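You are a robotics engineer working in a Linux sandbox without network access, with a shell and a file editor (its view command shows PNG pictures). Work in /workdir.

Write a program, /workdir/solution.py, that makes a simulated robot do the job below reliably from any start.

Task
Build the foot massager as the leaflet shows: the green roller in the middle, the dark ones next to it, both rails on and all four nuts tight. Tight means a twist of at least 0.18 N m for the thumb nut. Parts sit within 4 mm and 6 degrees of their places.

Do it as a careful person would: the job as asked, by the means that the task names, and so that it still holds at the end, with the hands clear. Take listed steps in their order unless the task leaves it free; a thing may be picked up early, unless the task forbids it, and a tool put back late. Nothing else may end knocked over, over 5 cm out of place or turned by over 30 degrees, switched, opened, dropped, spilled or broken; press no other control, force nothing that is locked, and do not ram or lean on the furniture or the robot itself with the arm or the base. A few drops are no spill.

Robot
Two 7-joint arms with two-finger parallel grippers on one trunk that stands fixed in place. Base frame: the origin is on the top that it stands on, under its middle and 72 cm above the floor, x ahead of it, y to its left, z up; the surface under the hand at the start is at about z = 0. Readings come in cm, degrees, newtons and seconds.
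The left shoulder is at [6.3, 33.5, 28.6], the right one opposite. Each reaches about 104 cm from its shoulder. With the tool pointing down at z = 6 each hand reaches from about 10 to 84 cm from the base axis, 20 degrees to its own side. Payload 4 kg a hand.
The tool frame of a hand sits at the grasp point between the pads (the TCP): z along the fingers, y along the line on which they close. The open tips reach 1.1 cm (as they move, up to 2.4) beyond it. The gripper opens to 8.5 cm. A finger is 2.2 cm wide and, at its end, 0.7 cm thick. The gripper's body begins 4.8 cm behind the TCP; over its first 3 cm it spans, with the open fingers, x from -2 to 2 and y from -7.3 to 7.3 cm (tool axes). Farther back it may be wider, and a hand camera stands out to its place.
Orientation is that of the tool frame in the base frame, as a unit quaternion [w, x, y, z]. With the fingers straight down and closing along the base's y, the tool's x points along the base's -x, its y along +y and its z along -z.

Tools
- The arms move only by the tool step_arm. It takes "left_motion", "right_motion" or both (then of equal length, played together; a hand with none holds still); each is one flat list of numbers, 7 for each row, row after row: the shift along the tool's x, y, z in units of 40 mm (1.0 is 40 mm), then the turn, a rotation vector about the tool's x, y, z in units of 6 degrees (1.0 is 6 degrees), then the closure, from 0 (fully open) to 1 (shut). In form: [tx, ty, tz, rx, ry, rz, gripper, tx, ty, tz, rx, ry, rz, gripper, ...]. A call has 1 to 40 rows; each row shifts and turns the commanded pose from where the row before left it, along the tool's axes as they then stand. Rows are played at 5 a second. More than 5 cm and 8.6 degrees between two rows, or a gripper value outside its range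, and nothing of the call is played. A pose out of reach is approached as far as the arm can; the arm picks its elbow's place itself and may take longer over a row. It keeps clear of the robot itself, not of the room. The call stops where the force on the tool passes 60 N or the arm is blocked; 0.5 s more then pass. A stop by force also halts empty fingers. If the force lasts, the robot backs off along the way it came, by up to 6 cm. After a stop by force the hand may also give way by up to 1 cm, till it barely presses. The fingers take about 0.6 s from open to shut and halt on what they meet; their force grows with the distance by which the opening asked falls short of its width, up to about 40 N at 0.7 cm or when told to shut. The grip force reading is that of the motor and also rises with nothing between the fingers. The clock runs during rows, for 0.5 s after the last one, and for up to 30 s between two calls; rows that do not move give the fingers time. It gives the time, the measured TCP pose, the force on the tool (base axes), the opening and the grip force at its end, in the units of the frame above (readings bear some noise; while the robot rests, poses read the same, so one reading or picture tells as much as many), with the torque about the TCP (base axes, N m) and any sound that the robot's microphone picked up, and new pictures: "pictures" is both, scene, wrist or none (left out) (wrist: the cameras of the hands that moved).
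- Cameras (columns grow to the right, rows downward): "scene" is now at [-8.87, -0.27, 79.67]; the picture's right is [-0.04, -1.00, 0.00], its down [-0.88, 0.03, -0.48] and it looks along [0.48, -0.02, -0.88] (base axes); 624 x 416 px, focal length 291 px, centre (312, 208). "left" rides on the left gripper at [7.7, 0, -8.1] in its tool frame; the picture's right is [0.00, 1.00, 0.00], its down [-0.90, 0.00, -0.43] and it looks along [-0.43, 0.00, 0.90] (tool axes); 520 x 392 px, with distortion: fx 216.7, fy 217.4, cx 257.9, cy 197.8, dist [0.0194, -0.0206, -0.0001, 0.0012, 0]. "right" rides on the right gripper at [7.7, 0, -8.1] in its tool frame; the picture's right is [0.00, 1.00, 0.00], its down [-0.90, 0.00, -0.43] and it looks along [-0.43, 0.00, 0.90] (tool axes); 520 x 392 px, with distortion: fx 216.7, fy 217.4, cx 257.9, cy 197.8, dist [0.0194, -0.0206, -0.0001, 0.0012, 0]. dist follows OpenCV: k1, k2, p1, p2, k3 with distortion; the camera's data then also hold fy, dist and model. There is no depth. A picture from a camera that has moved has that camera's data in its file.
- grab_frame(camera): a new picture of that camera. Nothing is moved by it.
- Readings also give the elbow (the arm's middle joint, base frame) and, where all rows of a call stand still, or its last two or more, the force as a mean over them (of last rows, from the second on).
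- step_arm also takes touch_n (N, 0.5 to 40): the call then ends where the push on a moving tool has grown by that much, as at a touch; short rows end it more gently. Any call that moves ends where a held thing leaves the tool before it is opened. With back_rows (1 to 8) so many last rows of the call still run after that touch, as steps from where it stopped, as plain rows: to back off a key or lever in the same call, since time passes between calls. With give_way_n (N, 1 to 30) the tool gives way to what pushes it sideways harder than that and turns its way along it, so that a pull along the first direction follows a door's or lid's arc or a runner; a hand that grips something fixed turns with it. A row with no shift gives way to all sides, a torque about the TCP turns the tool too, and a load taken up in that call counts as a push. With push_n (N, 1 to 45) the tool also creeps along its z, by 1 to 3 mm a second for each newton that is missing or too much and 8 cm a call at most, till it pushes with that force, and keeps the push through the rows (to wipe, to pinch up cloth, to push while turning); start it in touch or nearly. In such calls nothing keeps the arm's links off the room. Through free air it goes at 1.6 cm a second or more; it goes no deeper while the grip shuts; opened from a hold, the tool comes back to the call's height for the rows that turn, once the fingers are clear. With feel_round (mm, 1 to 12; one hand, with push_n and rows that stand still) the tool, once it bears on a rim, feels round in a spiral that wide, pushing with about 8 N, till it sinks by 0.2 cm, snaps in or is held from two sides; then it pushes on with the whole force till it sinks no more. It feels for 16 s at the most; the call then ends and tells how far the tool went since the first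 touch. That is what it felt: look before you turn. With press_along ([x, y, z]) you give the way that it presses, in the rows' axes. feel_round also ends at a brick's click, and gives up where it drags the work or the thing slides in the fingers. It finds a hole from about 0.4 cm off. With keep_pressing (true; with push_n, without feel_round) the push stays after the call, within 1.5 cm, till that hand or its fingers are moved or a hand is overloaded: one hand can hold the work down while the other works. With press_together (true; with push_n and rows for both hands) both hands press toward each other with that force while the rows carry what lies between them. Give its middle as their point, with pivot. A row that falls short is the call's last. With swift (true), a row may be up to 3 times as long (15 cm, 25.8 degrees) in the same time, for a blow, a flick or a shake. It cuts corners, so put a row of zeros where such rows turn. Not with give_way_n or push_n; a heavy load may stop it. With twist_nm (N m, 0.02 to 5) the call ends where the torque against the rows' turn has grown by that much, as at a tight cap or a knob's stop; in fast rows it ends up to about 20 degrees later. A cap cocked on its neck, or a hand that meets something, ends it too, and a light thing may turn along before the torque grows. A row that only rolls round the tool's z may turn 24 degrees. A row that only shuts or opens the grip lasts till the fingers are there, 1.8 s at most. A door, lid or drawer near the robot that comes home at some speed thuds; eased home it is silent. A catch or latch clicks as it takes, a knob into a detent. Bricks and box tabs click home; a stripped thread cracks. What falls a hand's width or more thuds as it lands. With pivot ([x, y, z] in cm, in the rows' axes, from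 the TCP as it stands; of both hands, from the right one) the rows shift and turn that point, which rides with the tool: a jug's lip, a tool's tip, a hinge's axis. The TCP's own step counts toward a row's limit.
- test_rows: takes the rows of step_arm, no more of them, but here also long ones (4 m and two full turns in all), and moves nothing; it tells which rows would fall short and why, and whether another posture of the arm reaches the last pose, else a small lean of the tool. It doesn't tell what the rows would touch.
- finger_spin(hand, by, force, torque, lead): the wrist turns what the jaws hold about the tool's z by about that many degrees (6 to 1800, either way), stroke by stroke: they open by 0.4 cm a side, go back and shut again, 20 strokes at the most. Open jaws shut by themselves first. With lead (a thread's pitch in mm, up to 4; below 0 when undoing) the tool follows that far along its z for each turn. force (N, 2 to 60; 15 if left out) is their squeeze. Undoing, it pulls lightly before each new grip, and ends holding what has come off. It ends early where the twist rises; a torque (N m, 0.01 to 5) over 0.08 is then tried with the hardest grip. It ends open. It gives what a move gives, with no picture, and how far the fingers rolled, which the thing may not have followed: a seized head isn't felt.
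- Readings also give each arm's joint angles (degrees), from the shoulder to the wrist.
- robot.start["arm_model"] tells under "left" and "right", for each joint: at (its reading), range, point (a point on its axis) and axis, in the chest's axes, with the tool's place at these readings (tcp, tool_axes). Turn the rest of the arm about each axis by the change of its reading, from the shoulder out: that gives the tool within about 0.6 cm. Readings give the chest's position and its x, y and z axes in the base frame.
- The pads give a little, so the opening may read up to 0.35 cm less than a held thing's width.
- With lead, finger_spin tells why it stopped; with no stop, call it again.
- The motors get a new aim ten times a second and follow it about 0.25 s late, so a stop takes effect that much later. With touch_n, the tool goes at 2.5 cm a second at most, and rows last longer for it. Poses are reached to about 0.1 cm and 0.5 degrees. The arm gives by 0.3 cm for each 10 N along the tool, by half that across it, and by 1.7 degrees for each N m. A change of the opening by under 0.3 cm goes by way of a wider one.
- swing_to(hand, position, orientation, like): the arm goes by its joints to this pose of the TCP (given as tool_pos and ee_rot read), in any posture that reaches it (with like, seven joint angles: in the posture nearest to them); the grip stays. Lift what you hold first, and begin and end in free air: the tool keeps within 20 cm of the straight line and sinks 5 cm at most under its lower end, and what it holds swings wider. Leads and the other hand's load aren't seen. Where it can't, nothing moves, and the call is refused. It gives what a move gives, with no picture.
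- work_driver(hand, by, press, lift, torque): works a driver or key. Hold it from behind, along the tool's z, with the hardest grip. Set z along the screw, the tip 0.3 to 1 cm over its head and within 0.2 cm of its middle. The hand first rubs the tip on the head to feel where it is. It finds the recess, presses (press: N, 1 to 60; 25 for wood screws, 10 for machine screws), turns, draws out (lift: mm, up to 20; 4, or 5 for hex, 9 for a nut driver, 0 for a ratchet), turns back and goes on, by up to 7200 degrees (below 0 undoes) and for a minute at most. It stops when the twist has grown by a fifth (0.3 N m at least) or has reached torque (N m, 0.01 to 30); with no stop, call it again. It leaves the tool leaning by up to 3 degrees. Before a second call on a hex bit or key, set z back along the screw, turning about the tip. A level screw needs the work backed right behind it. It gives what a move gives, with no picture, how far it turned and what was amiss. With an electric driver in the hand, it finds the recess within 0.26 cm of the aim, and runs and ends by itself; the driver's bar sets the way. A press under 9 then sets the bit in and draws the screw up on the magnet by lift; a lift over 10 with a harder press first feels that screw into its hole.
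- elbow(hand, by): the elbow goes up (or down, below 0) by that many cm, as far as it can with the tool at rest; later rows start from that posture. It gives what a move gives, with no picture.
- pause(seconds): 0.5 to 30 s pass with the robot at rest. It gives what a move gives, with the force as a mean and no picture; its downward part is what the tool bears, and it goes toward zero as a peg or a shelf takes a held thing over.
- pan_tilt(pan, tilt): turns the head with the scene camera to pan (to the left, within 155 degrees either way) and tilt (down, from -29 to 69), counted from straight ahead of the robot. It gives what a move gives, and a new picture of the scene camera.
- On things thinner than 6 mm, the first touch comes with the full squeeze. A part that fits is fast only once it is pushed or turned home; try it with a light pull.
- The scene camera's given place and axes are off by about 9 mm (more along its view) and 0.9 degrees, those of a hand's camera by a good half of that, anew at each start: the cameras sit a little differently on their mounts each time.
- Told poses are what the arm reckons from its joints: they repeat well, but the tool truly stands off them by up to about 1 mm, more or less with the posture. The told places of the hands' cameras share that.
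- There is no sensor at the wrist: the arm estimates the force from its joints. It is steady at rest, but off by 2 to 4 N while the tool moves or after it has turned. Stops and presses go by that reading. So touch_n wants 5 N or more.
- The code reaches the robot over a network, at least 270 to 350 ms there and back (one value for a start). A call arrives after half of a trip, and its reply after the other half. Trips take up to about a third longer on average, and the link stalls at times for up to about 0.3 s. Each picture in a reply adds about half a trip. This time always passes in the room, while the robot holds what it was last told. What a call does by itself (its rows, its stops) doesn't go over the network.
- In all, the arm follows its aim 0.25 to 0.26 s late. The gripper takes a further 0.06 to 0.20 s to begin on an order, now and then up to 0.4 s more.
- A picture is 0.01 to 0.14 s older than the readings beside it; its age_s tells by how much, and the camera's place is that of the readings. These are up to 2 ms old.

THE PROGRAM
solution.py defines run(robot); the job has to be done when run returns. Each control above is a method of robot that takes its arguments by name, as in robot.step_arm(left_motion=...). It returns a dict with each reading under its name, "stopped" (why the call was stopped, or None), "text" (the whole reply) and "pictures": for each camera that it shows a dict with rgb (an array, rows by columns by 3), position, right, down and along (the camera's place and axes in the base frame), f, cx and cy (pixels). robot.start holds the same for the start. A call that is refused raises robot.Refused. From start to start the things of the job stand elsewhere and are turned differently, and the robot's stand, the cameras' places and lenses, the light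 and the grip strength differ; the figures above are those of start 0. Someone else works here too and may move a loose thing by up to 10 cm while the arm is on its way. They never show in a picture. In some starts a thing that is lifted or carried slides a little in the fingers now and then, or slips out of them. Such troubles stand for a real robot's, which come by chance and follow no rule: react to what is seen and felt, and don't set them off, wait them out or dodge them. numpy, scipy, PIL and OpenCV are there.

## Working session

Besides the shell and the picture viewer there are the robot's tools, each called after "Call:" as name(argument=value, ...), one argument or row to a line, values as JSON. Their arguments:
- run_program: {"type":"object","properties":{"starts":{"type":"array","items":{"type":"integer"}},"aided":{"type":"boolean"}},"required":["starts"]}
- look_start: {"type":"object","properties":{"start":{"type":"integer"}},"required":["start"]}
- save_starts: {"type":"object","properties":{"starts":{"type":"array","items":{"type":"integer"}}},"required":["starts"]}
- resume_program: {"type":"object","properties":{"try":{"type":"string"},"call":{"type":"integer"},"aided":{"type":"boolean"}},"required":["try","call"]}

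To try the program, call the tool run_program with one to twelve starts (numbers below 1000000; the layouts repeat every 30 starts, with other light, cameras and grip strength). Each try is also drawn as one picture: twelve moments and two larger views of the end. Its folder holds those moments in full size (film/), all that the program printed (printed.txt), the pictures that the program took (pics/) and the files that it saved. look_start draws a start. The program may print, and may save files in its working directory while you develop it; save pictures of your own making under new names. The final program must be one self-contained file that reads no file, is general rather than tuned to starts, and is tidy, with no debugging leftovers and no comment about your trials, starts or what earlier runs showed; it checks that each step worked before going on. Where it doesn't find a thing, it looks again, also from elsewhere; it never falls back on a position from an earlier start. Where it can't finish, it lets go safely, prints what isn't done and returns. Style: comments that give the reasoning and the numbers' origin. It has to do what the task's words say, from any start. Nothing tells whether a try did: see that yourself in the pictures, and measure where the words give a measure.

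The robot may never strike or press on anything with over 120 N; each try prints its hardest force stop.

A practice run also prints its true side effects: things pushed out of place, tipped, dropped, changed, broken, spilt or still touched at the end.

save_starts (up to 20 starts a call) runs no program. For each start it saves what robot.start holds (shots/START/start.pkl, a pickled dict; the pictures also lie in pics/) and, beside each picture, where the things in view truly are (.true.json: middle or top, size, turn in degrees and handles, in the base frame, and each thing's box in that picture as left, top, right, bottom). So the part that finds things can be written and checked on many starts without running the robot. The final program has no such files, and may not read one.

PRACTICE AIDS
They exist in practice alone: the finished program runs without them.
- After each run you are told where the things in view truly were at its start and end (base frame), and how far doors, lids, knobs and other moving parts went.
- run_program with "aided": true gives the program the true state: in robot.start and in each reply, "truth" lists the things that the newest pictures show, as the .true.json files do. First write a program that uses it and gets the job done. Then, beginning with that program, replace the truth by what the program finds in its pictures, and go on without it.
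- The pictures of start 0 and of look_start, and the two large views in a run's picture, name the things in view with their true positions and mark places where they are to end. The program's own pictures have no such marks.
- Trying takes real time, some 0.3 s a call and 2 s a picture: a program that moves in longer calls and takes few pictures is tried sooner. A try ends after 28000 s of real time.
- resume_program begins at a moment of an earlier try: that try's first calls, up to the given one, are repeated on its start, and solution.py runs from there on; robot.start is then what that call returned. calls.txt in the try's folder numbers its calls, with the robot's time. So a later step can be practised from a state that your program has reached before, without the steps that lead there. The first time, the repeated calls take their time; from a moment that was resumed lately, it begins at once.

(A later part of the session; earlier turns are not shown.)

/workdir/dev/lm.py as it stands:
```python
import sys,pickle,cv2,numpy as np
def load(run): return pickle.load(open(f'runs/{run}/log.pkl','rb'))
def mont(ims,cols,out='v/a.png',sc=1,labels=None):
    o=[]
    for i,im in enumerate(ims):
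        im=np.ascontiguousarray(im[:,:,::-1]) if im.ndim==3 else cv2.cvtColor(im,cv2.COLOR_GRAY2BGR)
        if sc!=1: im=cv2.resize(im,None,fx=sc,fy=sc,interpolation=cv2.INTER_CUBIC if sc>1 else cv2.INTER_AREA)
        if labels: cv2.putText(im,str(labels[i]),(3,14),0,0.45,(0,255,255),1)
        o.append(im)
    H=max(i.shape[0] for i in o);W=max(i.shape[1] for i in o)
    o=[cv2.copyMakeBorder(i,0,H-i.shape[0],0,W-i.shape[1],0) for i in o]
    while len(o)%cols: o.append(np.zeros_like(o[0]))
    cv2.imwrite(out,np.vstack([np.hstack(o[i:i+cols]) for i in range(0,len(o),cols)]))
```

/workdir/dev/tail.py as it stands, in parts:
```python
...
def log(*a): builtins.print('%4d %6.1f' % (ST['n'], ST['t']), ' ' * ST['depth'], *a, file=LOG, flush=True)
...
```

```bash
cd /workdir && sed -n 1,400p src/g_job.py
```

```text
# ---------------------------------------------------------------- the job

ROLLERS = {0: 'jade', -1: 'ribbed', 1: 'ribbed', -2: 'toothed', 2: 'toothed'}    # by slot, as on the leaflet
STUDS = list(itertools.product((-1, 1), (-1, 1)))                                # (end, side)
WIDTHS = {'jade': 3.4, 'ribbed': 3.4, 'toothed': 3.4, 'rail': 2., 'nut': 2.55}
TORQUE = .3                # N m: well over the 0.18 asked for, and half of what the fingers can turn


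class Mishap(Exception):
    """An attempt failed in a way that another attempt may mend."""


def grasps(kind, part):
    """Ways to grip a part, as (cost, the tool's pose, the tool's pose in the part's axes, opening).
    `depth` is how far the tips reach past the part's middle, `spare` how much wider they come open."""
    if kind == 'nut':
        # One that has fallen over is gripped at a slant, so as to stand it up by slanting the other way.
        upright = slant(part) < 12
        pitches = range(-24, 25, 6) if upright else range(-144, 145, 6)
        options = [{spin: 0 for spin in range(0, 360, 15)}, {0: 0}, {0: 0} if upright else {0: 0, -.5: .3, .5: .3},
                   {a: .08 * abs(a) + bool(a) for a in pitches}, {.3: 0, 0: .7}, {1.5: 0, .8: .6}]
    elif kind == 'rail':
        # 2.8 from the middle, the inner finger will pass between two rollers.
        options = [{0: 0, 180: 0}, {0: 0, -6: .7, 6: .7, -12: 2, 12: 2}, {2.8: 0, -2.8: 1.5, 0: 2, 5: 2.5},
                   {a: .1 * abs(a) for a in range(-12, 13, 4)}, {.3: 0, .1: .7, -.1: 2}, {1.6: 0, .9: .5}]
    else:
        options = [{0: 0, 180: 0}, {a: 0 for a in range(-32, 33, 8)}, {x: .25 * abs(x) for x in range(-2, 5)},
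                   {a: .1 * abs(a) for a in range(-15, 16, 5)}, {.9: 0, .5: .8}, {1.4: 0, .8: .5}]
    ways = []
    for choice in itertools.product(*(option.items() for option in options)):
        (spin, roll, offset, pitch, depth, spare), costs = zip(*choice)
        grip = pose(x=offset, ry=pitch) @ DOWN @ pose(z=depth - tip(WIDTHS[kind]))
        tool = part @ pose(rz=spin) @ pose(rx=roll) @ grip
        lean = 180 - slant(tool)
        if lean < 65:
            ways.append((sum(costs) + .04 * lean, tool, grip, WIDTHS[kind] + spare))
    return sorted(ways, key=lambda way: way[0])


class Job:
    def __init__(self, robot):
        self.robot = robot
        self.arms = [Arm(name, robot.start) for name in ('left', 'right')]
        self.frame = self.leaflet = None
        self.trays = {}
        self.middle = np.array([37., 0.])          # of the work; until it is seen, straight ahead
        self.loose = {kind: [] for kind in WIDTHS}
        self.doubts = []                                   # (kind, pose) of parts that a close look didn't find
        self.setbacks = {arm: 0 for arm in self.arms}      # how often each arm has picked for this step
        self.slots, self.rails, self.nuts = [], [], []     # what is on the frame so far
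        self.shoved_from = 1                               # the wall that the rollers stand clear of
        self.flat, self.tight = [], []                     # the rails and nuts that passed their checks

    # ------------------------------------------------------------ moving

    def play(self, rows, look=False, **options):
        """Plays each arm's rows, together. Returns why they stopped (or None) and the pictures."""
        count = max(map(len, rows.values()))
        rows = {arm: own + [arm.still()] * (count - len(own)) for arm, own in rows.items()}
        for first in range(0, count, 40):
            motions = {arm.name + '_motion': [float(v) for row in own[first:first + 40] for v in row]
                       for arm, own in rows.items()}
            pictures = 'wrist' if look and first + 40 >= count else 'none'
            reply = self.robot.step_arm(**motions, **options, pictures=pictures)
            short = any('out of reach' in key for key in reply)
            stopped = reply['stopped'] or ('out of reach' if short else None)
            if stopped:
                break
        views = []
        for arm in rows:
            arm.read(reply)
            arm.settle(stopped or 'push_n' in options)
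            if arm.name in reply.get('pictures', {}):
                views.append(View(reply['pictures'][arm.name], arm.measured, arm.opening, arm.mount))
            if arm.load and arm.opening < WIDTHS[arm.load] - 1.2:
                lost, arm.load = arm.load, None
                raise Mishap(f'the {lost} slipped out of the fingers')
        return stopped, views

    def move(self, arm, *goals, look=False, step=4.5):
        stopped, views = self.play({arm: arm.rows(goals, min(step, 3) if arm.load else step)}, look)
        if stopped:
            raise Mishap(f'the {arm.name} arm stopped: {stopped}')
        return views[0] if look else None

    def feel(self, arm, goal, step=.5, force=6):
        """Goes to the goal unless something is in the way. Returns how far short it ended."""
        stopped, _ = self.play({arm: arm.rows([goal], step)[:-1]}, touch_n=force)
        return norm(arm.measured[:3, 3] - goal[:3, 3]) if stopped else 0.

    def set_fingers(self, arm, width):
        arm.width = width
        if width:
            arm.load = None
        self.play({arm: [arm.still()]})

    def look(self, arm):
        return self.play({arm: [arm.still()]}, True)[1][0]

    def travel(self, arm, goal, look=False):
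        """Up, across as low as is clear, and down to the goal."""
        self.make_room(arm, goal[1, 3])
        points, blocks = arm.points(), self.obstacles()
        floor = STUD_TOP + .3                           # what is carried low has not far to fall
        ends = [raised(T, max(0, floor - apply(T, points)[:, 2].min())) for T in (arm.T, goal)]
        best = None
        for lift, back in ((.8, 0), (2.5, 0), (2.5, 6), (6, 0), (6, 6), (6, 12), (12, 0), (12, 12), (20, 6)):
            way = [raised(T, lift if T[2, 3] < 20 else 0) for T in ends]
            if back:                                    # draw back from the leaflet before turning
                way[1:1] = [pose(x=-back * (T[0, 3] > self.middle[0] - 6)) @ T for T in way]
            poses = [T for a, b in zip(way, way[1:]) for T in arm.path(a, b, 3)]
            gap = min(clearance(apply(T, points), blocks) for T in poses)
            if best is None or gap > best[0]:
                best = gap, way
            if gap > .9:
                break
        return self.move(arm, *best[1], goal, look=look)

    def rest_pose(self, arm, busy_y=None):
        y = arm.side * self.middle[1] + 30
        if busy_y is not None:
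            y = max(y, arm.side * busy_y + 28)
        return hand_at(min(self.middle[0], 34 if y > 45 else 99), arm.side * y, 30)

    def make_room(self, arm, y):
        """Takes the other hand out of the way of work at y."""
        other = self.arms[arm is self.arms[0]]
        rest = self.rest_pose(other, y)
        if other.T[2, 3] < 25 or other.side * (other.T[1, 3] - rest[1, 3]) < -3:
            self.move(other, raised(other.T, max(0, 18 - other.T[2, 3])), rest)

    def look_from(self, poses):
        """Takes both hands to these poses, high over the table, and returns their pictures."""
        rows = {arm: arm.rows([raised(arm.T, max(0, 20 - arm.T[2, 3])), T]) for arm, T in zip(self.arms, poses)}
        stopped, views = self.play(rows, True)
        if stopped:                                     # one arm that falls short stops the other too
            for arm, T in zip(self.arms, poses):
                self.straighten(arm)
                self.play({arm: arm.rows([T])})
            views = [self.look(arm) for arm in self.arms]
        return views

    def straighten(self, arm):
        """Brings the arm back to its plain posture, from which all the work is in reach.
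        It first goes to where its upper arm stands upright and can roll without swinging the hand."""
        bearing = 20 * arm.side
        upright, T = (hand_at(*apply(pose(rz=bearing), [reach, 0, 0])[:2] + arm.shoulder[:2], 28, bearing)
                      for reach in (30, 37))
        self.play({arm: arm.rows([raised(arm.T, max(0, 20 - arm.T[2, 3])), upright])})
        orientation = np.roll(Rotation.from_matrix(T[:3, :3]).as_quat(), 1)
        try:
            arm.read(self.robot.swing_to(hand=arm.name, position=T[:3, 3].tolist(), orientation=orientation.tolist(),
                                         like=[-20., 10., 0., 103., 0., 67., 0.]))
            arm.settle(True)
        except self.robot.Refused as refusal:
            print(f'The {arm.name} arm keeps its posture: {refusal}')

    def untwist(self):
        for arm in self.arms:
            if arm.is_twisted():
                self.straighten(arm)

    # ------------------------------------------------------------ what is where

    def slot_pose(self, slot):
        return self.frame @ pose(slot * PITCH, 0, AXLE_Z, rz=90)

    def rail_pose(self, side):
        return self.frame @ pose(0, side * STUD_Y, RAIL_Z)

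    def nut_pose(self, stud):
        return self.frame @ pose(stud[0] * STUD_X, stud[1] * STUD_Y, NUT_Z)

    def mounted(self):
        return ([(ROLLERS[slot], self.slot_pose(slot)) for slot in self.slots]
                + [('rail', self.rail_pose(side)) for side in self.rails]
                + [('nut', self.nut_pose(stud)) for stud in self.nuts])

    def missing(self, kind):
        total = {'jade': 1, 'nut': 4}.get(kind, 2)
        return total - sum(other == kind for other, _ in self.mounted())

    def obstacles(self, but=None):
        parts = self.mounted() + [(kind, T) for kind, known in self.loose.items() for T in known if T is not but]
        blocks = STANDS + frame_blocks(self.frame) + [b for part in parts for b in part_blocks(*part)]
        blocks += [b for side, T in self.trays.items() for b in tray_blocks(T, side)]
        return blocks + (leaflet_blocks(self.leaflet) if self.leaflet is not None else [])

    def floors(self):
        return ([block(pose(), (-99, 99, -99, 99, -9, 0))]
                + [block(T, (-14.5, 14.5, -13, 13, -9, .5)) for T in self.trays.values()])

    def hide_leaflet(self, view):
        """Its drawings show the very parts that are looked for."""
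        if self.leaflet is not None:
            sheet = apply(self.leaflet @ pose(ry=27), lattice((0, 0, -21, 21, 0, 30), 2))
            ahead = sheet[apply(inv(view.camera), sheet)[:, 2] > 5]
            if len(ahead) > 2:
                view.hide(ahead)

    def fit_frame(self, views, prior, sigma):
        for view in views:
            for slot in self.slots:
                view.hide(apply(prior @ inv(self.frame) @ self.slot_pose(slot), part_points('jade')[:-8]), 1)
        return fit(Frame(self.rails, self.nuts), prior, sigma, views)

    def search_frame(self, views):
        """Finds the frame anywhere in these pictures."""
        for _, T in candidates('frame', views, 2, shape=Frame(self.rails, self.nuts)):
            T = T @ pose(z=-WALL_TOP)
            # Its two ends are alike; keep the way round that the slots and sides are numbered by.
            if T[:3, 0] @ (self.frame[:3, 0] if self.frame is not None else [0, -1, 0]) < 0:
                T = T @ pose(rz=180)
            T, share = fit(Frame(self.rails, self.nuts), T, [.6, .6, .3, .3, .3, 2], views)
            if share > .6:
                self.frame = raised(levelled(T), -T[2, 3])
                return True
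        return False

    def outlooks(self):
        """Pairs of poses that show the whole table between them, the most telling first."""
        x, y = self.middle
        for ahead, aside, facing in ((0, 30, 0), (-14, 17, 0), (-3, 45, -50), (0, 16, 0), (-14, 48, 0), (-6, 30, 90)):
            yield [hand_at(x + ahead, y + arm.side * aside, 30, arm.side * facing) for arm in self.arms]

    def get_bearings(self):
        """Finds the frame, the trays and the leaflet, and calibrates both cameras on the frame."""
        for poses in self.outlooks():
            views = self.look_from(poses)
            if self.search_frame(views):
                break
        else:
            raise Mishap('the frame is not to be seen')
        self.middle[1] = self.frame[1, 3]
        self.untwist()
        for arm, far in zip(self.arms, views[:]):
            self.calibrate_camera(arm, far)
        views = self.look_from(next(self.outlooks()))
        for score, T in candidates('tray', views, 2):
            if score > .3:
                self.trays[np.sign(T[1, 3] - self.frame[1, 3])] = T @ pose(z=-.5)
        if self.trays:
            self.middle = np.mean([T[:2, 3] for T in self.trays.values()], 0) * [1, 0] + [3, self.middle[1]]
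        score, T = candidates('leaflet', views, 1)[0]
        self.leaflet = T @ pose(x=-1) if score > .7 else None
        self.search_parts(views, WIDTHS)

    def calibrate_camera(self, arm, far):
        """Three close pictures with the wrist turned, and a far one, tell the camera's true place."""
        x, y = self.frame[:2, 3]
        bearing = heading(arm.wrist(hand_at(x, y, 0)))
        for _ in range(3):
            views = [far]
            for roll, z, aside in ((110, 17, 5), (20, 12, -3), (-70, 16, -4)):
                T = hand_at(x, y + aside * arm.side, z, bearing - roll * arm.side) @ pose(x=-3)
                self.make_room(arm, T[1, 3])
                views.append(self.move(arm, T, look=True))
            T, share = calibrate(views, self.frame)
            if share > .65:
                self.frame = levelled(T)
                return
            arm.mount[:] = 0
            views = self.look_from(next(self.outlooks()))
            self.search_frame(views)
            far = views[self.arms.index(arm)]
        raise Mishap(f'the {arm.name} camera could not be calibrated')

    def is_on_frame(self, T):
        return (abs(apply(inv(self.frame), T[:3, 3])[:2]) < [16, 11]).all()

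    def doubt(self, kind, T):
        return sum(name == kind and norm(T[:2, 3] - other[:2, 3]) < 2 for name, other in self.doubts)

    def all_found(self, kind):
        return sum(not self.doubt(kind, T) for T in self.loose[kind]) >= self.missing(kind)

    def search_parts(self, views, kinds, rise=0):
        """Adds the loose parts that these pictures show and that are not known yet.
        With a `rise` it looks for those that have fallen onto the frame."""
        for view in views:
            self.hide_leaflet(view)
            for kind, T in [] if rise else self.mounted():
                view.hide(apply(T, part_points(kind)))
        for kind in (kind for kind in kinds if not self.all_found(kind)):
            known, mounted = self.loose[kind], [T for name, T in self.mounted() if name == kind]

            def is_new(T):
                return all(norm(T[:3, 3] - other[:3, 3]) > 1.8 for other in known + mounted)

            sigma = np.array({'rail': [1, .4, .6, 12, 4, 1.5], 'nut': [.3, .3, .3, 3, 3, 0]}.get(
                kind, [.5, .4, .5, 0, 5, 3])) * ([1, 1, 2, 1, 2, 1] if rise else 1)
            for score, T in candidates(kind, views, self.missing(kind) + len(mounted) + 2, rise):
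                if score > .45 and is_new(T) and (self.is_on_frame(T) or not rise) and not self.all_found(kind):
                    T, share = fit(SHAPES[kind], raised(T, -.7 * (kind == 'nut')), sigma, views, 2)
                    if share > .52 and is_new(T) and colour_share(kind, T, views) > .5:
                        known.append(T)

    def survey(self, kind):
        """Looks the table over afresh, from more and more places, until all parts of that kind are found."""
        self.loose = {name: [] for name in WIDTHS}
        for number, poses in enumerate(self.outlooks()):
            views = self.look_from(poses)
            if number == 0:
                self.search_frame(views)
            if number >= 3:
                self.search_parts(views, [kind], rise=4)
            self.search_parts(views, WIDTHS)
            if self.all_found(kind):
                break
        if not self.loose[kind]:
            raise Mishap(f'no loose {kind} is to be seen')

    def see_frame(self, arm, view):
        """Fits the frame in a close picture; moves that follow are then free of the arm's own error."""
        T, share = self.fit_frame([view], raised(self.frame, -self.frame[2, 3]), [.25, .25, .06, .15, .15, .6])
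        if share > .55:
            self.frame = levelled(T)
            return True
        other = self.arms[arm is self.arms[0]]
        views = [self.move(arm, raised(arm.T, 26 - arm.T[2, 3]), look=True), self.look(other)]
        if not self.search_frame(views):
            raise Mishap('the frame is not where it was')
        return False

    # ------------------------------------------------------------ picking up

    def goals(self, kind, place):
        """The poses that a part may have at its place, each with a cost."""
        if kind == 'nut':                               # the stud is seen best from across its rail
            return [(abs(np.cos(np.radians(a))), self.nut_pose(place) @ pose(rz=a)) for a in range(0, 360, 15)]
        T = self.rail_pose(place) if kind == 'rail' else self.slot_pose(place)
        return [(0, T), (0, T @ pose(rz=180))]

    def best_goal(self, arm, kind, grip, places):
        """The easiest (cost, place, part's pose) for this grip, or None if the arm can't get there."""
        best = None
        if slant(grip) < 130:                           # the hand would lie almost on the work
            return None
        for place in places:
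            for cost, T in self.goals(kind, place):
                tool = T @ grip
                cost += abs(arm.roll(tool)) / 150 + .02 * abs(T[1, 3] - arm.shoulder[1])
                if (best is None or cost < best[0]) and arm.reaches(tool) and arm.reaches(raised(tool, 4)):
                    if self.leaflet is None or clearance(apply(tool, hand_points(OPEN)),
                                                         leaflet_blocks(self.leaflet)) > 1:
                        best = cost, place, T
        return best

    def plan(self, kind, part, places, arms):
        """The best (cost, arm, tool's pose, grip, opening) with which to take this part to a place.
        If there is none, it is only an infinite cost."""
        blocks, floors = self.obstacles(but=part), self.floors()
        best, onward = (np.inf,), {}
        for cost, tool, grip, opening in grasps(kind, part):
            if cost > best[0]:
                break
            extra = {}
            for arm in arms:
                if arm.reaches(tool) and arm.reaches(tool @ pose(z=-6)):
                    key = arm, grip.round(2).tobytes()
                    if key not in onward:
                        onward[key] = self.best_goal(arm, kind, grip, places)
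                    crossing = max(0, arm.side * (self.middle[1] - part[1, 3]) - 10)
                    extra[arm] = (abs(arm.roll(tool)) / 150 + .12 * crossing + 1.5 * self.setbacks[arm]
                                  + (onward[key][0] if onward[key] else 12))
            if extra and cost + min(extra.values()) < best[0]:
                arm = min(extra, key=extra.get)
                points = apply(tool, hand_points(opening, WIDTHS[kind]))
                # Half a centimetre covers the errors of sight and arm; the floor's height is known better.
                gap = min(clearance(points, blocks), clearance(points, floors) + .4)
                cost += extra[arm] + 6 * max(0, .5 - gap) + 40 * max(0, .1 - gap)
                if cost < best[0]:
                    best = cost, arm, tool, grip, opening
        return best

    def pick(self, kind, places):
        """Takes up a loose part of that kind and returns the arm that holds it."""
        if not self.all_found(kind):
            self.survey(kind)
        known = self.loose[kind]
        plans = [self.plan(kind, T, places, self.arms) for T in known]
        # One that lies on the frame is in the way of the others, so it goes first.
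        index = int(np.argmin([plan[0] - 50 * self.is_on_frame(T) + 100 * self.doubt(kind, T)
                               for plan, T in zip(plans, known)]))
        if len(plans[index]) == 1:
            raise Mishap(f'the {kind} is out of reach')
        _, arm, tool, grip, opening = plans[index]
        self.setbacks[arm] += 1

        # A first look from the side gives the part's height and tilt.
        facing = facing_and_lean(tool)[0]
        above = hand_at(*known[index][:2, 3], max(16, known[index][2, 3] + 13), facing) @ pose(x=-3)
        aside = min((above @ pose(y=s * 8) for s in (-1, 1)),
                    key=lambda T: norm(T[:2, 3] - self.frame[:2, 3]))
        arm.width = 6.5
        views = [self.travel(arm, aside, look=True)]
        for _ in range(4):
            arm.width = opening
            views.append(self.move(arm, tool @ pose(z=-6.5), look=True))
```

```bash
cd /workdir && sed -n 401,740p src/g_job.py
```

```text
            part = fit_loose(kind, known[index], views)
            if part is None:
                self.doubts.append((kind, known[index]))
                raise Mishap(f'the {kind} is not where it seemed to be')
            known[index] = part
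            plan = self.plan(kind, part, places, [arm])
            if len(plan) == 1:
                raise Mishap(f'the {arm.name} arm cannot grip the {kind}')
            tool, grip, opening = plan[2:]
            off = six(inv(arm.T) @ tool @ pose(z=-6.5))
            if norm(off[:3]) < 1.5 and norm(off[3:]) < 20:
                break
        arm.width = opening
        self.move(arm, tool @ pose(z=-4))
        short = self.feel(arm, tool, force=8)
        if short > .5:
            raise Mishap(f'the fingers met something on their way to the {kind}')
        if short:
            self.move(arm, arm.T @ pose(z=-.15))
        self.set_fingers(arm, 0)
        grip = grip @ inv(tool) @ arm.measured
        if not -.25 < arm.opening - WIDTHS[kind] < .3:
            raise Mishap(f'the fingers did not close on the {kind}')
        del known[index]
        arm.load, arm.grip = kind, grip
        self.move(arm, raised(arm.T, 2.5), step=1)
        return arm

    def see_load(self, arm, view):
        """Measures how the part lies in the fingers. The pads fix it sideways; it can slide and tip."""
        kind, prior = arm.load, view.tool @ inv(arm.grip)
        if kind == 'nut':
            shape, sigmas = Hole(), ([.2, .08, .03, .3, 2, 0], [.4, .08, .4, .3, 15, 0])
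        else:
            shape, sigmas = SHAPES[kind], ([.25, .08, .15, .2, 1.2, .4], [1.2, .08, .6, .2, 7, .4])
        T, share = best_fit(shape, prior, [view], [(pose(), sigmas[0], 0), (pose(), sigmas[1], .05)])
        if share < .45:
            raise Mishap(f'the {kind} does not lie in the fingers as it should')
        arm.grip = inv(T) @ view.tool
        view.hide(apply(T, part_points(kind)), 2)

    def line_up(self, arm, place, hover):
        """Brings the load to `hover` from its place and measures both in one picture.
        Returns the pose that the load is to have there."""
        for _ in range(5):
            found = self.best_goal(arm, arm.load, arm.grip, [place])
            if found is None:
                raise Mishap(f'the {arm.load} cannot be put in place with this grip')
            on_frame = inv(self.frame) @ found[2]
            tool = self.frame @ hover @ on_frame @ arm.grip
            near = norm(six(inv(arm.T) @ tool)) < 8
            view = self.move(arm, tool, look=True) if near else self.travel(arm, tool, look=True)
            self.see_load(arm, view)
            if self.see_frame(arm, view):
                off = six(inv(arm.T) @ self.frame @ hover @ on_frame @ arm.grip)
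                if norm(off[:3]) < .7 and norm(off[3:]) < 2.5:
                    return self.frame @ on_frame
        raise Mishap(f'the {arm.load} could not be lined up')

    def height_over(self, arm, goal):
        """How far the load is above its goal."""
        return (arm.measured @ inv(arm.grip))[2, 3] - goal[2, 3]

    def let_go(self, arm, spare=1.2):
        self.set_fingers(arm, WIDTHS[arm.load] + spare)
        self.move(arm, arm.T @ pose(z=-4), step=1.5)

    def free_spot(self, arm):
        """The nearest pose in which the load can lie free and be taken again, or None."""
        kind, blocks, floors = arm.load, self.obstacles(), self.floors()
        now = arm.T @ inv(arm.grip)
        hand, part = hand_points(WIDTHS[kind] + 2), part_points(kind)
        x0, y0 = self.middle
        spots = [(x, y, a) for x in np.arange(13, x0 + 10, 2) for y in np.arange(y0 - 44, y0 + 45, 2)
                 for a in range(0, 360, 30)]
        spots.sort(key=lambda s: np.hypot(s[0] - now[0, 3], s[1] - now[1, 3])
                   + abs(wrap(s[2] - heading(now[:, 0]))) / 30)
        # A nut that lay upside down can only be turned onto its rim in one go.
        for tilt in (0, 90, -90, 102, -102) if kind == 'nut' else (0,):
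            if slant(pose(ry=tilt) @ arm.grip) < 120:
                continue
            rest = -apply(pose(ry=tilt), part)[:, 2].min()
            for x, y, a in spots:
                on_tray = any(abs(apply(inv(T), [x, y, 0]))[:2].max() < 13 for T in self.trays.values())
                T = pose(x, y, rest + .5 * on_tray, rz=a) @ pose(ry=tilt)
                plumb = hand_at(x, y, 3, heading(arm.wrist(hand_at(x, y, 3))))
                tool = T @ arm.grip
                if (arm.reaches(tool) and arm.reaches(plumb) and clearance(apply(T, part), blocks) > 1.5
                        and clearance(apply(tool, hand), blocks) > .7 and clearance(apply(tool, hand), floors) > -.3):
                    return T
        return None

    def put_down(self, arm):
        """Lays the load down on a free spot."""
        kind = arm.load
        self.move(arm, raised(arm.T, 3), step=1.5)
        T = self.free_spot(arm)
        if T is None:
            raise Mishap(f'there is no free spot for the {kind}')
        self.travel(arm, raised(T @ arm.grip, 2))
        self.feel(arm, raised(T @ arm.grip, -.6))
        self.let_go(arm, 2)

    def reach_down(self, arm, on_frame, opening):
        """Takes the open fingers down to a pose that is given in the frame's axes."""
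        arm.width = opening
        for _ in range(3):
            if self.see_frame(arm, self.travel(arm, raised(self.frame @ on_frame, 5), look=True)):
                self.move(arm, raised(self.frame @ on_frame, 2.5))
                if self.feel(arm, self.frame @ on_frame, force=8) < .5:
                    return
                break
        raise Mishap('the fingers did not get to their place on the frame')

    def nearest_hand(self, poses):
        """The arm, and that one of these poses in the frame's axes, which take the least moving."""
        ways = [(norm(six(inv(arm.T) @ self.frame @ T) * [1, 1, 1, .1, .1, .1]), arm, T)
                for arm in self.arms for T in poses if arm.reaches(self.frame @ T)]
        if not ways:
            raise Mishap('the frame is out of reach')
        return min(ways, key=lambda way: way[0])[1:]

    # ------------------------------------------------------------ the steps of the leaflet

    def mount_roller(self, kind):
        free = [slot for slot, name in ROLLERS.items() if name == kind and slot not in self.slots]
        arm = self.pick(kind, free)
        slot = (self.best_goal(arm, kind, arm.grip, free) or (0, free[0]))[1]
        nudge, grip = 0, None
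        for _ in range(4):
            goal = self.line_up(arm, slot, pose(z=5.2))
            # It has 0.1 of room at each end. The end that met a wall has been tipped up in the fingers.
            if grip is not None:
                nudge += .05 * np.clip(six(grip @ inv(arm.grip))[4], -1, 1)
            goal, grip = goal @ pose(x=nudge), arm.grip
            self.move(arm, raised(goal, 3) @ arm.grip, step=1)
            self.feel(arm, raised(goal, -.3) @ arm.grip)
            if self.height_over(arm, goal) < .35:
                break
            self.move(arm, raised(arm.T, 5.2 - self.height_over(arm, goal)), step=1)
        else:
            raise Mishap(f'the {kind} roller does not go into its slot')
        self.shove(arm, 1)
        self.let_go(arm)
        T, share = fit(SHAPES[kind], self.slot_pose(slot), [.3, .3, .4, 0, 3, 2], [self.look(arm)])
        off = six(inv(self.slot_pose(slot)) @ T)
        if share < .5 or norm(off[:3]) > .6 or norm(off[4:]) > 4:
            raise Mishap(f'the {kind} roller does not lie in its slot')
        self.slots.append(slot)

    def shove(self, arm, side):
        """Slides the gripped roller away from the wall on that side. A roller reaches as high as
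        the rails, and one that is off centre by its 0.1 of play would hold the rail up."""
        self.move(arm, pose(*self.frame[:3, 1] * -side * .25) @ raised(arm.T, .05))

    def shove_rollers(self, side):
        grip = DOWN @ pose(z=.9 - tip(WIDTHS['jade']))
        for slot in sorted(self.slots):
            arm, tool = self.nearest_hand([pose(slot * PITCH, 0, AXLE_Z, rz=a) @ grip for a in (90, -90)])
            self.reach_down(arm, tool, 4.7)
            self.set_fingers(arm, 0)
            self.shove(arm, side)
            self.set_fingers(arm, 4.6)
            self.move(arm, raised(arm.T, 4), step=1.5)
        self.shoved_from = side

    def mount_rail(self, side):
        if self.shoved_from != side:
            self.shove_rollers(side)
        arm = self.pick('rail', [side])
        # Its holes are only 0.12 wider than the studs, so after a miss try round about.
        for dx, dy in ((0, 0), (0, 0), (.1, 0), (-.1, 0), (0, .1), (0, -.1), (.15, .15), (-.15, -.15)):
            # Look from beside the wall, which the rail would hide from right above.
            goal = self.line_up(arm, side, pose(0, -2.6 * side, 3)) @ pose(dx, dy)
            self.move(arm, raised(goal, 3) @ arm.grip, raised(goal, 2.5) @ arm.grip, step=1)
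            self.feel(arm, raised(goal, 1.2) @ arm.grip, .3)
            # A stud under one end tips the rail in the fingers before any force is felt.
            self.see_load(arm, self.look(arm))
            holes = apply(arm.measured @ inv(arm.grip), [[-STUD_X, 0, -.45], [STUD_X, 0, -.45]])
            if holes[:, 2].max() - self.frame[2, 3] < STUD_TOP - .35:
                break
            self.move(arm, raised(arm.T, 2), step=1)
        else:
            raise Mishap('the rail does not go onto its studs')
        outward = pose(*self.frame[:3, 1] * side * .06)
        self.feel(arm, outward @ raised(arm.T, -.25 - self.height_over(arm, goal)), .3)
        self.let_go(arm, .9)
        self.rails.append(side)

    def check_rail(self, side):
        """Sees that the rail lies flat on its wall. One that does not is put on again."""
        for _ in range(2):
            arm, above = self.nearest_hand([pose(0, side * STUD_Y, RAIL_Z, rz=a) @ pose(-3, 0, 9) @ DOWN
                                            for a in (0, 180)])
            arm.width = OPEN
            views = [self.travel(arm, self.frame @ pose(y=side * aside) @ above, look=True) for aside in (-7, 3)]
            T, share = fit(SHAPES['rail'], self.rail_pose(side), [.2, .2, .4, 6, 2, .4], views)
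            off = six(inv(self.rail_pose(side)) @ T)
            if share > .5 and abs(off[2]) < .27 and abs(off[4]) < 1.5:
                self.flat.append(side)
                return
            if share < .5 or off[2] > 1:                # this is not a roller holding it up
                break
            self.shove_rollers(side)
        self.rails.remove(side)
        raise Mishap('a rail does not lie flat on its wall')

    def gauge_nut(self, arm, stud):
        """Stands the held nut on the rail for a moment. One picture cannot tell how deep it sits in
        the fingers, and that is needed to tell the stud's tip from the start of its thread."""
        inward = pose(x=-4.5 * stud[0])                 # so far that the fingers clear the stud
        goal = self.line_up(arm, stud, inward @ pose(z=2.2))
        spot = self.frame @ inward @ inv(self.frame) @ goal
        self.move(arm, raised(spot, .8) @ arm.grip, step=1)
        if not self.feel(arm, raised(spot, -.8) @ arm.grip, .25):
            raise Mishap('the nut did not meet the rail')
        arm.grip = pose(z=self.height_over(arm, goal)) @ arm.grip
        self.move(arm, raised(arm.T, 2.2), step=1)

    def mount_nut(self):
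        free = [stud for stud in STUDS if stud not in self.nuts]
        arm = self.pick('nut', free)
        found = self.best_goal(arm, 'nut', arm.grip, free)
        if found is None:
            self.put_down(arm)
            return
        stud = found[1]
        for dx, dy in ((0, 0), (.15, 0), (-.15, 0), (0, 0), (0, .15), (0, -.15)):
            if dx == dy == 0:
                self.gauge_nut(arm, stud)
            goal = self.line_up(arm, stud, pose(z=2.2)) @ pose(dx, dy)
            self.move(arm, raised(goal, 1.6) @ arm.grip, step=1)
            self.feel(arm, raised(goal, .2) @ arm.grip, .25)
            # The thread starts 0.6 above the tight place; on the stud's tip the nut is at 1.2.
            if self.height_over(arm, goal) > .85:
                self.play({arm: [arm.still()] * 2}, push_n=8, feel_round=3, press_along=(-arm.T[2, :3]).tolist())
            if self.height_over(arm, goal) < .85:
                self.let_go(arm)
                self.nuts.append(stud)
                return
            self.move(arm, raised(arm.T, 1), step=1)
        raise Mishap('the nut does not go onto its stud')

    def spin(self, arm, by, **limit):
        """Turns the nut along its thread, whose pitch is 1 mm. Returns whether it came to the torque."""
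        reply = self.robot.finger_spin(hand=arm.name, by=by, lead=float(np.sign(by)), **limit)
        arm.read(reply)
        arm.settle(True)
        arm.width = min(OPEN, arm.opening)
        return 'torque' in (reply['stopped'] or '')

    def nut_height(self, arm, stud):
        """Feels with shut fingers how far the nut is above its tight place."""
        self.move(arm, raised(arm.T, 3), step=1.5)
        self.set_fingers(arm, 0)
        top = NUT_Z + .9 + tip(0)
        self.feel(arm, raised(arm.T, top - .9 - arm.T[2, 3]), .3)
        height = arm.T[2, 3] - top
        self.move(arm, raised(arm.T, 3), step=1.5)
        return height

    def tighten(self, stud):
        grip = pose(stud[0] * STUD_X, stud[1] * STUD_Y, NUT_Z + .4 + tip(WIDTHS['nut']) - .3)
        arm, tool = self.nearest_hand([grip @ pose(rz=a) @ DOWN for a in (0, 90, 180, 270)])
        self.reach_down(arm, tool, 4.2)
        # It has 6.2 turns to go. Strokes that watch the torque are slow, so they come last.
        self.spin(arm, 1700)
        tight = any(self.spin(arm, 1200, torque=TORQUE) for _ in range(3))
        height = self.nut_height(arm, stud)
        if tight and abs(height) < .3:
            self.tight.append(stud)
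            return
        if tight and height > 0:                        # jammed on its thread: undo it
            self.reach_down(arm, tool, 4.2)
            self.spin(arm, -1500)
        if not -.3 < height < .45:
            self.nuts.remove(stud)
        raise Mishap('the nut did not get tight')

    # ------------------------------------------------------------ the whole job

    def steps(self):
        """What is still to do, in the leaflet's order, as (description, method, arguments)."""
        steps = [(f'put in a {kind} roller', self.mount_roller, kind)
                 for slot, kind in ROLLERS.items() if slot not in self.slots]
        for side in (1, -1):
            steps += [('put on a rail', self.mount_rail, side)] * (side not in self.rails)
            steps += [('see that the rail lies flat', self.check_rail, side)] * (side not in self.flat)
        steps += [('tighten a nut', self.tighten, stud) for stud in self.nuts if stud not in self.tight]
        return steps + [('put on and tighten a nut', self.mount_nut)] * self.missing('nut')

    def clear_up(self):
        """Leaves both hands empty and clear of the work."""
        for arm in self.arms:
            for lay_down in (self.put_down, self.put_down, self.lower):
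                try:
                    if arm.load:
                        lay_down(arm)
                except Mishap as mishap:
                    print(f'While clearing up: {mishap}.')
            if arm.T[2, 3] < 15:
                self.set_fingers(arm, min(OPEN, max(arm.opening + 1, 3)))
                self.play({arm: arm.rows([arm.T @ pose(z=-5)], 1.5)})
        self.loose = {kind: [] for kind in WIDTHS}

    def lower(self, arm):
        """Sets the load down right where it is."""
        self.feel(arm, raised(arm.T, -arm.T[2, 3]))
        self.set_fingers(arm, WIDTHS[arm.load] + 2)

    def build(self):
        """Does step after step. After a mishap it clears up, looks again and starts that step over."""
        self.get_bearings()
        fewest, tries = np.inf, 0
        while self.steps() and tries < 10:
            _, step, *arguments = self.steps()[0]
            try:
                self.untwist()
                step(*arguments)
            except Mishap as mishap:
                print(f'Trying again: {mishap}.')
                self.clear_up()
            left = len(self.steps()) + self.missing('nut')      # a nut that is off has two steps to go
            tries += 1
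            if left < fewest:
                fewest, tries, self.setbacks = left, 0, {arm: 0 for arm in self.arms}


def run(robot):
    job = Job(robot)
    try:
        job.build()
    except Mishap as mishap:
        print(f'Giving up: {mishap}.')
        job.clear_up()
    job.look_from([job.rest_pose(arm) for arm in job.arms])
    undone = [step[0] for step in job.steps()]
    print('Not done: ' + '; '.join(undone) + '.' if undone else 'The foot massager is built.')
```

```bash
cd /workdir && cat dev/tail.py dev/lib.py dev/sum.sh dev/quick.py dev/ed.py
```

```text
# ======================= development logging (not part of the final program)
import pickle, time, traceback, builtins, functools, os
np.set_printoptions(precision=2, suppress=True, linewidth=200)
LOG = open('log.txt', 'w'); JOINTS = open('joints.txt', 'w'); ST = {'t': 0, 'n': 0, 'truth': None, 'depth': 0}; VIEWS = []; T0 = time.time()
def log(*a): builtins.print('%4d %6.1f' % (ST['n'], ST['t']), ' ' * ST['depth'], *a, file=LOG, flush=True)
def print(*a): log('PRINT', *a); builtins.print('%.0f' % ST['t'], *a)
def fmt(a):
    if isinstance(a, np.ndarray) and a.shape == (4, 4):
        if a[2, 2] < -.3: f, l = facing_and_lean(a); return '<%.2f %.2f %.2f f%.1f l%.0f>' % (*a[:3, 3], f, norm(l))
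        return '<%.2f %.2f %.2f h%.1f s%.1f>' % (*a[:3, 3], heading(a[:, 0]), slant(a))
    if isinstance(a, Arm): return a.name
    if isinstance(a, View): return 'v%d' % a.id
    if isinstance(a, (list, tuple)): return '[' + ' '.join(map(fmt, a)) + ']'
    if isinstance(a, (float, np.floating)): return '%.2f' % a
    if isinstance(a, Job): return ''
    if isinstance(a, dict): return ''
    if isinstance(a, (Frame, Rail, Turned, Hole)): return next((k for k, v in SHAPES.items() if v is a), 'frame')
    return str(a)
def near(name, p):
    c = [t for t in ST['truth'] or [] if name in t['name'] and 'tray' not in t['name']]
    if not c: return ''
    t = min(c, key=lambda t: norm(t['centre'] - p)); return 'TRUE %s y%s t%s' % (t['centre'], t['yaw'], t['tilt'])
def trace(owner, name, enter=False, extra=None, brief=False):
    f = owner[name] if isinstance(owner, dict) else getattr(owner, name)
    @functools.wraps(f)
    def g(*a, **k):
        if enter: log('>', name, fmt(a), 'real %.0f cpu %.0f' % (time.time() - T0, time.process_time()))
        ST['depth'] += 1
        try: r = f(*a, **k)
        finally: ST['depth'] -= 1
        if extra or not enter: log(name, '' if enter else fmt([x for x in (a[:3] if brief else a) if not isinstance(x, np.ndarray)]), '->', fmt(r), extra(r, *a) if extra else '')
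        return r
    if isinstance(owner, dict): owner[name] = g
    else: setattr(owner, name, g)
_vi = View.__init__
def _init(self, picture, tool, width, mount):
    _vi(self, picture, tool, width, mount); self.id = len(VIEWS)
    p = dict(picture); p['rgb'] = cv2.imencode('.png', picture['rgb'])[1]
    VIEWS.append(1); os.makedirs('views', exist_ok=True)
    pickle.dump({'pic': p, 'w': width, 'tool': tool, 'mount': mount.copy(), 'truth': ST['truth'], 'n': ST['n']}, open('views/%d.pkl' % self.id, 'wb'))
View.__init__ = _init
G = globals()
trace(G, 'calibrate', extra=lambda r, v, f: str(v[0].mount))
trace(G, 'fit_loose', extra=lambda r, k, T, v: near(k, T[:3, 3]))
trace(G, 'best_fit', brief=True)
_fit = fit
def fit(shape, prior, sigma, views, tries=4):
    r = _fit(shape, prior, sigma, views, tries); caller = traceback.extract_stack(limit=2)[0].name
    if caller in ('check_rail', 'mount_roller', 'fit_loose'): log(' fit', caller, fmt(views), six(inv(prior) @ r[0]), '%.2f' % r[1], near('rail' if isinstance(shape, Rail) else 'roller', r[0][:3, 3]))
    return r
for n in 'mount_roller mount_rail mount_nut shove_rollers survey put_down clear_up straighten tighten get_bearings check_rail gauge_nut lower'.split():
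    if hasattr(Job, n): trace(Job, n, True)
trace(Job, 'plan'); trace(Job, 'search_frame', extra=lambda r, j, *a: fmt(j.frame)); trace(Job, 'nut_height', extra=lambda r, j, a, s: near('nut', j.nut_pose(s)[:3, 3])); trace(Job, 'free_spot')
trace(Job, 'fit_frame', extra=lambda r, *a: near('frame', r[0][:3, 3]))
trace(Job, 'see_load', extra=lambda r, j, a, v: 'in tool %s ' % six(inv(DOWN @ a.grip)) + near(a.load, (v.tool @ inv(a.grip))[:3, 3]))
trace(Job, 'feel', extra=lambda r, j, a, g, *x: fmt(g) + ' at ' + fmt(a.measured))
trace(Job, 'height_over'); trace(Job, 'set_fingers', extra=lambda r, j, a, w: a.opening)
trace(Job, 'search_parts', extra=lambda r, j, *a: ' '.join(k + fmt(v) for k, v in j.loose.items() if v) + ' trays ' + fmt(list(j.trays.values())) + ' leaflet ' + fmt(j.leaflet))
class Proxy:
    def __init__(self, robot): self._r = robot; self.start = robot.start; self.Refused = robot.Refused
    def __getattr__(self, name):
        def call(**k):
            try: r = getattr(self._r, name)(**k)
            except self._r.Refused as e: log('REFUSED', name, e); raise
            ST['n'] += 1; ST['t'] = r.get('clock', ST['t']); ST['truth'] = r.get('truth') or ST['truth']
            odd = {a: b for a, b in r.items() if not a.startswith(('left_', 'right_', 'chest', 'head')) and 'joints allow' not in a and a not in ('text', 'clock', 'pictures', 'truth', 'stopped')}
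            builtins.print(ST['n'], name, *[(r.get(h + '_tool_pos'), r.get(h + '_joint angles'), r.get(h + '_gripper_width'), r.get(h + '_contact_force')) for h in ('left', 'right') if h + '_motion' in k or k.get('hand') == h], r['stopped'], file=JOINTS, flush=True)
            odd = {a: b for a, b in odd.items() if 'changed by as much' not in a + str(b) and not ('touch_n' in k and a.startswith('stopped in row'))}
            if name != 'step_arm' or odd or (r['stopped'] and 'touch_n' not in k):
                h = k.get('hand') or ('left' if 'left_motion' in k else 'right')
                log('CALL', name, {a: b for a, b in k.items() if 'motion' not in a}, r['stopped'], odd, r.get(h + '_tool_pos'), r.get(h + '_joint angles'), r.get(h + '_gripper_width'))
            return r
        return call
_run = run
def run(robot):
    cv2.setNumThreads(1)
    try: G.get('experiment', _run)(Proxy(robot))
    except Exception: log(traceback.format_exc()); builtins.print(traceback.format_exc()[-600:])
    log('END real %.0f cpu %.0f' % (time.time() - T0, time.process_time()))
import sys,glob,pickle,time
for f in sorted(glob.glob('/workdir/src/*.py')): exec(compile(open(f).read(),f,'exec'))
sys.path.insert(0,'/workdir/dev')
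from lm import load,mont
np.set_printoptions(precision=2,suppress=True,linewidth=200)
S=(1,2,3,4,6,11,15,19,23,24,25,28)
def overlay(v,items,sc=2,mask=True):
    im=v.rgb.copy()
    if mask: im[v.clear==0]=im[v.clear==0]*.7+[0,0,50]
    im=cv2.resize(im.astype(np.uint8),None,fx=sc,fy=sc,interpolation=cv2.INTER_CUBIC)
    for shape,T,*c in items:
        for u in v.trace(shape,T)[1]:
            u=(u+.5)*sc-.5; cv2.circle(im,(int(round(u[0])),int(round(u[1]))),1,c[0] if c else (0,255,255),-1)
    return im
def crop(v,im,c,half,sc=2):
    u=np.round(v.project(np.array(c,float))*sc).astype(int); im=cv2.copyMakeBorder(im,1000,1000,1000,1000,0); u=np.clip(u,-500,1500)+1000
    return im[u[1]-half[1]:u[1]+half[1],u[0]-half[0]:u[0]+half[0]]
def truth(L,name):
    out={}
    for d in L:
        for t in d['truth'] or []:
            if name in t['name'] and 'tray' not in t['name'].replace(name,''): out[tuple(t['centre'])]=t
    return list(out.values())
CAMERA = pose(7.7, 0, -8.15, -20.0, -20.0, 88.33)
def toolof(p):
    T=np.eye(4); T[:3,:3]=Rotation.from_matrix(np.array([p['right'],p['down'],p['along']]).T).as_matrix(); T[:3,3]=p['position']; return T@inv(CAMERA)
def rview(run,i,mount=None):
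    d=pickle.load(open(f'/workdir/runs/{run}/views/{i}.pkl','rb')); p=dict(d['pic']); p['rgb']=cv2.imdecode(p['rgb'],1)
    v=View(p,d.get('tool') if 'tool' in d else toolof(p),d['w'],d['mount'] if mount is None else mount); v.truth=d['truth']; v.w=d['w']; v.n=d['n']; return v
def zoom(v,c,half,sc,items=(),mask=False):
    u=v.project(np.array(c,float)); M=np.array([[sc,0,half*sc-u[0]*sc],[0,sc,half*sc-u[1]*sc]],float)
    src=v.rgb.copy()
    if mask: src[v.clear==0]=src[v.clear==0]*.7+[0,0,50]
    im=cv2.warpAffine(src.clip(0,255).astype(np.uint8),M,(int(2*half*sc),int(2*half*sc)),flags=cv2.INTER_CUBIC)
    for shape,T,*col in items:
        for p in v.trace(shape,T)[1]:
            q=M@[*p,1]; cv2.circle(im,(int(round(q[0])),int(round(q[1]))),1,col[0] if col else (0,255,255),-1)
    return im
def save(name,ims,n=3):
    while len(ims)%n: ims=ims+[0*ims[0]]
    cv2.imwrite('/workdir/v/'+name,np.vstack([np.hstack(ims[i:i+n]) for i in range(0,len(ims),n)])[...,::-1])
#!/bin/bash
# summary of a run's logs
for d in /workdir/runs/$1_start*; do echo "== $(basename $d) $(tail -n1 $d/log.txt)"; grep "height_over\|> mount_\|feel_round\|nut_height\|> straighten\|check_rail \[v\|> put_down\|> survey\|PRINT\|> shove" $d/log.txt | awk '{ if ($3==">") printf "|%d %s: ", $2, substr($4,1,12); else if ($3=="CALL") printf "FR "; else if ($3=="PRINT") printf "!! "; else if ($3=="fit") { match($0, /\] \[[^]]*\]/); split(substr($0,RSTART+3,RLENGTH-4),a," "); printf "[z%s p%s] ", a[3], a[5] } else if ($3=="nut_height") printf "NH%s ", $9; else if ($NF!=last) printf "%s ", $NF; last=$NF }' | sed 's/mount_//g; s/straighten: /S /g; s/shove_roller: /sh /g'; echo; done

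def _quick(self, stud):
    log('quick tighten'); self.tight.append(stud)
Job.tighten = _quick
class Ed:
    def __init__(s,f): s.f='/workdir/'+f; s.s=open(s.f).read()
    def __enter__(s): return s
    def __exit__(s,t,*a):
        if t is None: open(s.f,'w').write(s.s)
    def sub(s,a,b,n=1):
        assert s.s.count(a)==n,(s.s.count(a),a); s.s=s.s.replace(a,b)
    def between(s,a,b,new):
        i=s.s.index(a); j=s.s.index(b,i) if b else len(s.s); s.s=s.s[:i]+new+s.s[j:]
```

```bash
cd /workdir && cat layouts.txt | cut -c1-260 | head -40; cat > dev/lg.sh <<'E'
#!/bin/bash
# lg.sh RUN_startS from to
grep -v "best_fit\|search_parts\|search_frame\|swing_to" /workdir/runs/$1/log.txt | awk -v a=$2 -v b=$3 '$2>=a&&$2<=b' | cut -c1-${4:-210}
E
chmod +x dev/lg.sh; grep -n "PRINT" runs/019_start45/log.txt | head -5
```

```text
== 0 [46.34, 42.27, 30.06] [45.37, -7.61, 27.97] [-2.2, 61.3] [-0.02, -0.01, 28.57] 290.8 216.7
    massager frame [36.3, 3.3, 3.5] [27.0, 16.6, 6.9] -86.0 0 [0.0, 6.9]
    ribbed roller  [40.0, 39.4, 2.9] [3.4, 16.2, 3.4] -90.0 0 [1.2, 4.6]
    toothed roller [40.0, 33.2, 2.9] [3.4, 16.2, 3.4] -90.0 0 [1.2, 4.6]
    ribbed roller  [40.0, 27.0, 2.9] [3.4, 16.2, 3.4] -90.0 0 [1.2, 4.6]
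    cover rail     [36.0, 46.5, 2.2] [27.0, 2.0, 0.9] 0.0 0 [1.7, 2.6]
    toothed roller [40.0, -17.0, 2.9] [3.4, 16.2, 3.4] -90.0 0 [1.2, 4.6]
    jade roller    [40.0, -23.2, 2.9] [3.4, 16.2, 3.4] -90.0 0 [1.2, 4.6]
    cover rail     [34.5, -40.5, 1.5] [27.0, 2.0, 0.9] -22.0 5 [0.0, 3.0]
    thumb nut      [26.0, 28.0, 1.4] [2.6, 2.6, 1.8] -90.0 0 [0.5, 2.3]
    thumb nut      [26.0, 36.0, 1.4] [2.6, 2.6, 1.8] -90.0 0 [0.5, 2.3]
    thumb nut      [26.0, -18.0, 1.4] [2.6, 2.6, 1.8] -90.0 0 [0.5, 2.3]
    thumb nut      [26.8, -23.6, 1.4] [2.6, 2.6, 1.8] -131.0 0 [0.5, 2.3]
    foot massager  [60.9, 5.0, 13.3] [42.0, 19.3, 26.5] -90.0 0 [0.0, 26.5]
== 1 [53.0, 32.59, 28.52] [36.21, -10.16, 35.54] [0.1, 58.2] [-0.02, -0.0, 28.58] 267.1 216.7
    massager frame [28.1, -0.1, 3.5] [27.0, 16.6, 6.9] -88.0 0 [0.0, 6.9]
    ribbed roller  [35.0, 34.4, 2.9] [3.4, 16.2, 3.4] -90.0 0 [1.2, 4.6]
    toothed roller [35.0, 28.2, 2.9] [3.4, 16.2, 3.4] -90.0 0 [1.2, 4.6]
    ribbed roller  [35.0, 22.0, 2.9] [3.4, 16.2, 3.4] -90.0 0 [1.2, 4.6]
    cover rail     [31.0, 41.5, 2.2] [27.0, 2.0, 0.9] 0.0 0 [1.7, 2.6]
    toothed roller [35.0, -22.0, 2.9] [3.4, 16.2, 3.4] -90.0 0 [1.2, 4.6]
    jade roller    [35.0, -28.2, 2.9] [3.4, 16.2, 3.4] -90.0 0 [1.2, 4.6]
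    cover rail     [37.6, -44.0, 1.5] [27.0, 2.0, 0.9] -113.0 3 [0.5, 2.6]
    thumb nut      [21.0, 23.0, 1.4] [2.6, 2.6, 1.8] -90.0 0 [0.5, 2.3]
    thumb nut      [21.0, 31.0, 1.4] [2.6, 2.6, 1.8] -90.0 0 [0.5, 2.3]
    thumb nut      [19.6, -16.8, 1.1] [2.6, 2.6, 1.8] 124.0 52 [-0.8, 3.0]
    thumb nut      [19.9, -36.0, 1.4] [2.6, 2.6, 1.8] -16.0 0 [0.5, 2.3]
== 2 [44.22, 12.6, 24.94] [44.86, -30.66, 29.52] [-8.7, 59.2] [0.0, -0.01, 28.56] 247.7 216.7
    massager frame [28.5, -10.0, 3.5] [27.0, 16.6, 6.9] -90.0 0 [0.0, 6.9]
    ribbed roller  [35.0, 24.4, 2.9] [3.4, 16.2, 3.4] -90.0 0 [1.2, 4.6]
    toothed roller [35.0, 18.2, 2.9] [3.4, 16.2, 3.4] -90.0 0 [1.2, 4.6]
    ribbed roller  [35.0, 12.0, 2.9] [3.4, 16.2, 3.4] -90.0 0 [1.2, 4.6]
    cover rail     [31.0, 31.5, 2.2] [27.0, 2.0, 0.9] 0.0 0 [1.7, 2.6]
    toothed roller [35.0, -32.0, 2.9] [3.4, 16.2, 3.4] -90.0 0 [1.2, 4.6]
    jade roller    [43.9, -42.4, 2.7] [3.4, 16.2, 3.4] -45.0 8 [0.2, 5.2]
    cover rail     [31.0, -51.5, 2.2] [27.0, 2.0, 0.9] 0.0 0 [1.7, 2.6]
    thumb nut      [21.0, 13.0, 1.4] [2.6, 2.6, 1.8] -90.0 0 [0.5, 2.3]
    thumb nut      [21.0, 21.0, 1.4] [2.6, 2.6, 1.8] -90.0 0 [0.5, 2.3]
    thumb nut      [24.8, -26.8, 0.9] [2.6, 2.6, 1.8] -72.0 0 [0.0, 1.8]
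    thumb nut      [24.3, -44.3, 1.4] [2.6, 2.6, 1.8] -176.0 0 [0.5, 2.3]
127: 138  331.8  PRINT Trying again: the fingers did not close on the rail.
140: 144  361.8  PRINT Trying again: the rail is not where it seemed to be.
153: 151  394.9  PRINT Trying again: the rail is not where it seemed to be.
171: 162  443.7  PRINT Trying again: the rail is not where it seemed to be.
195: 176  511.3  PRINT Trying again: the rail is not where it seemed to be.
```

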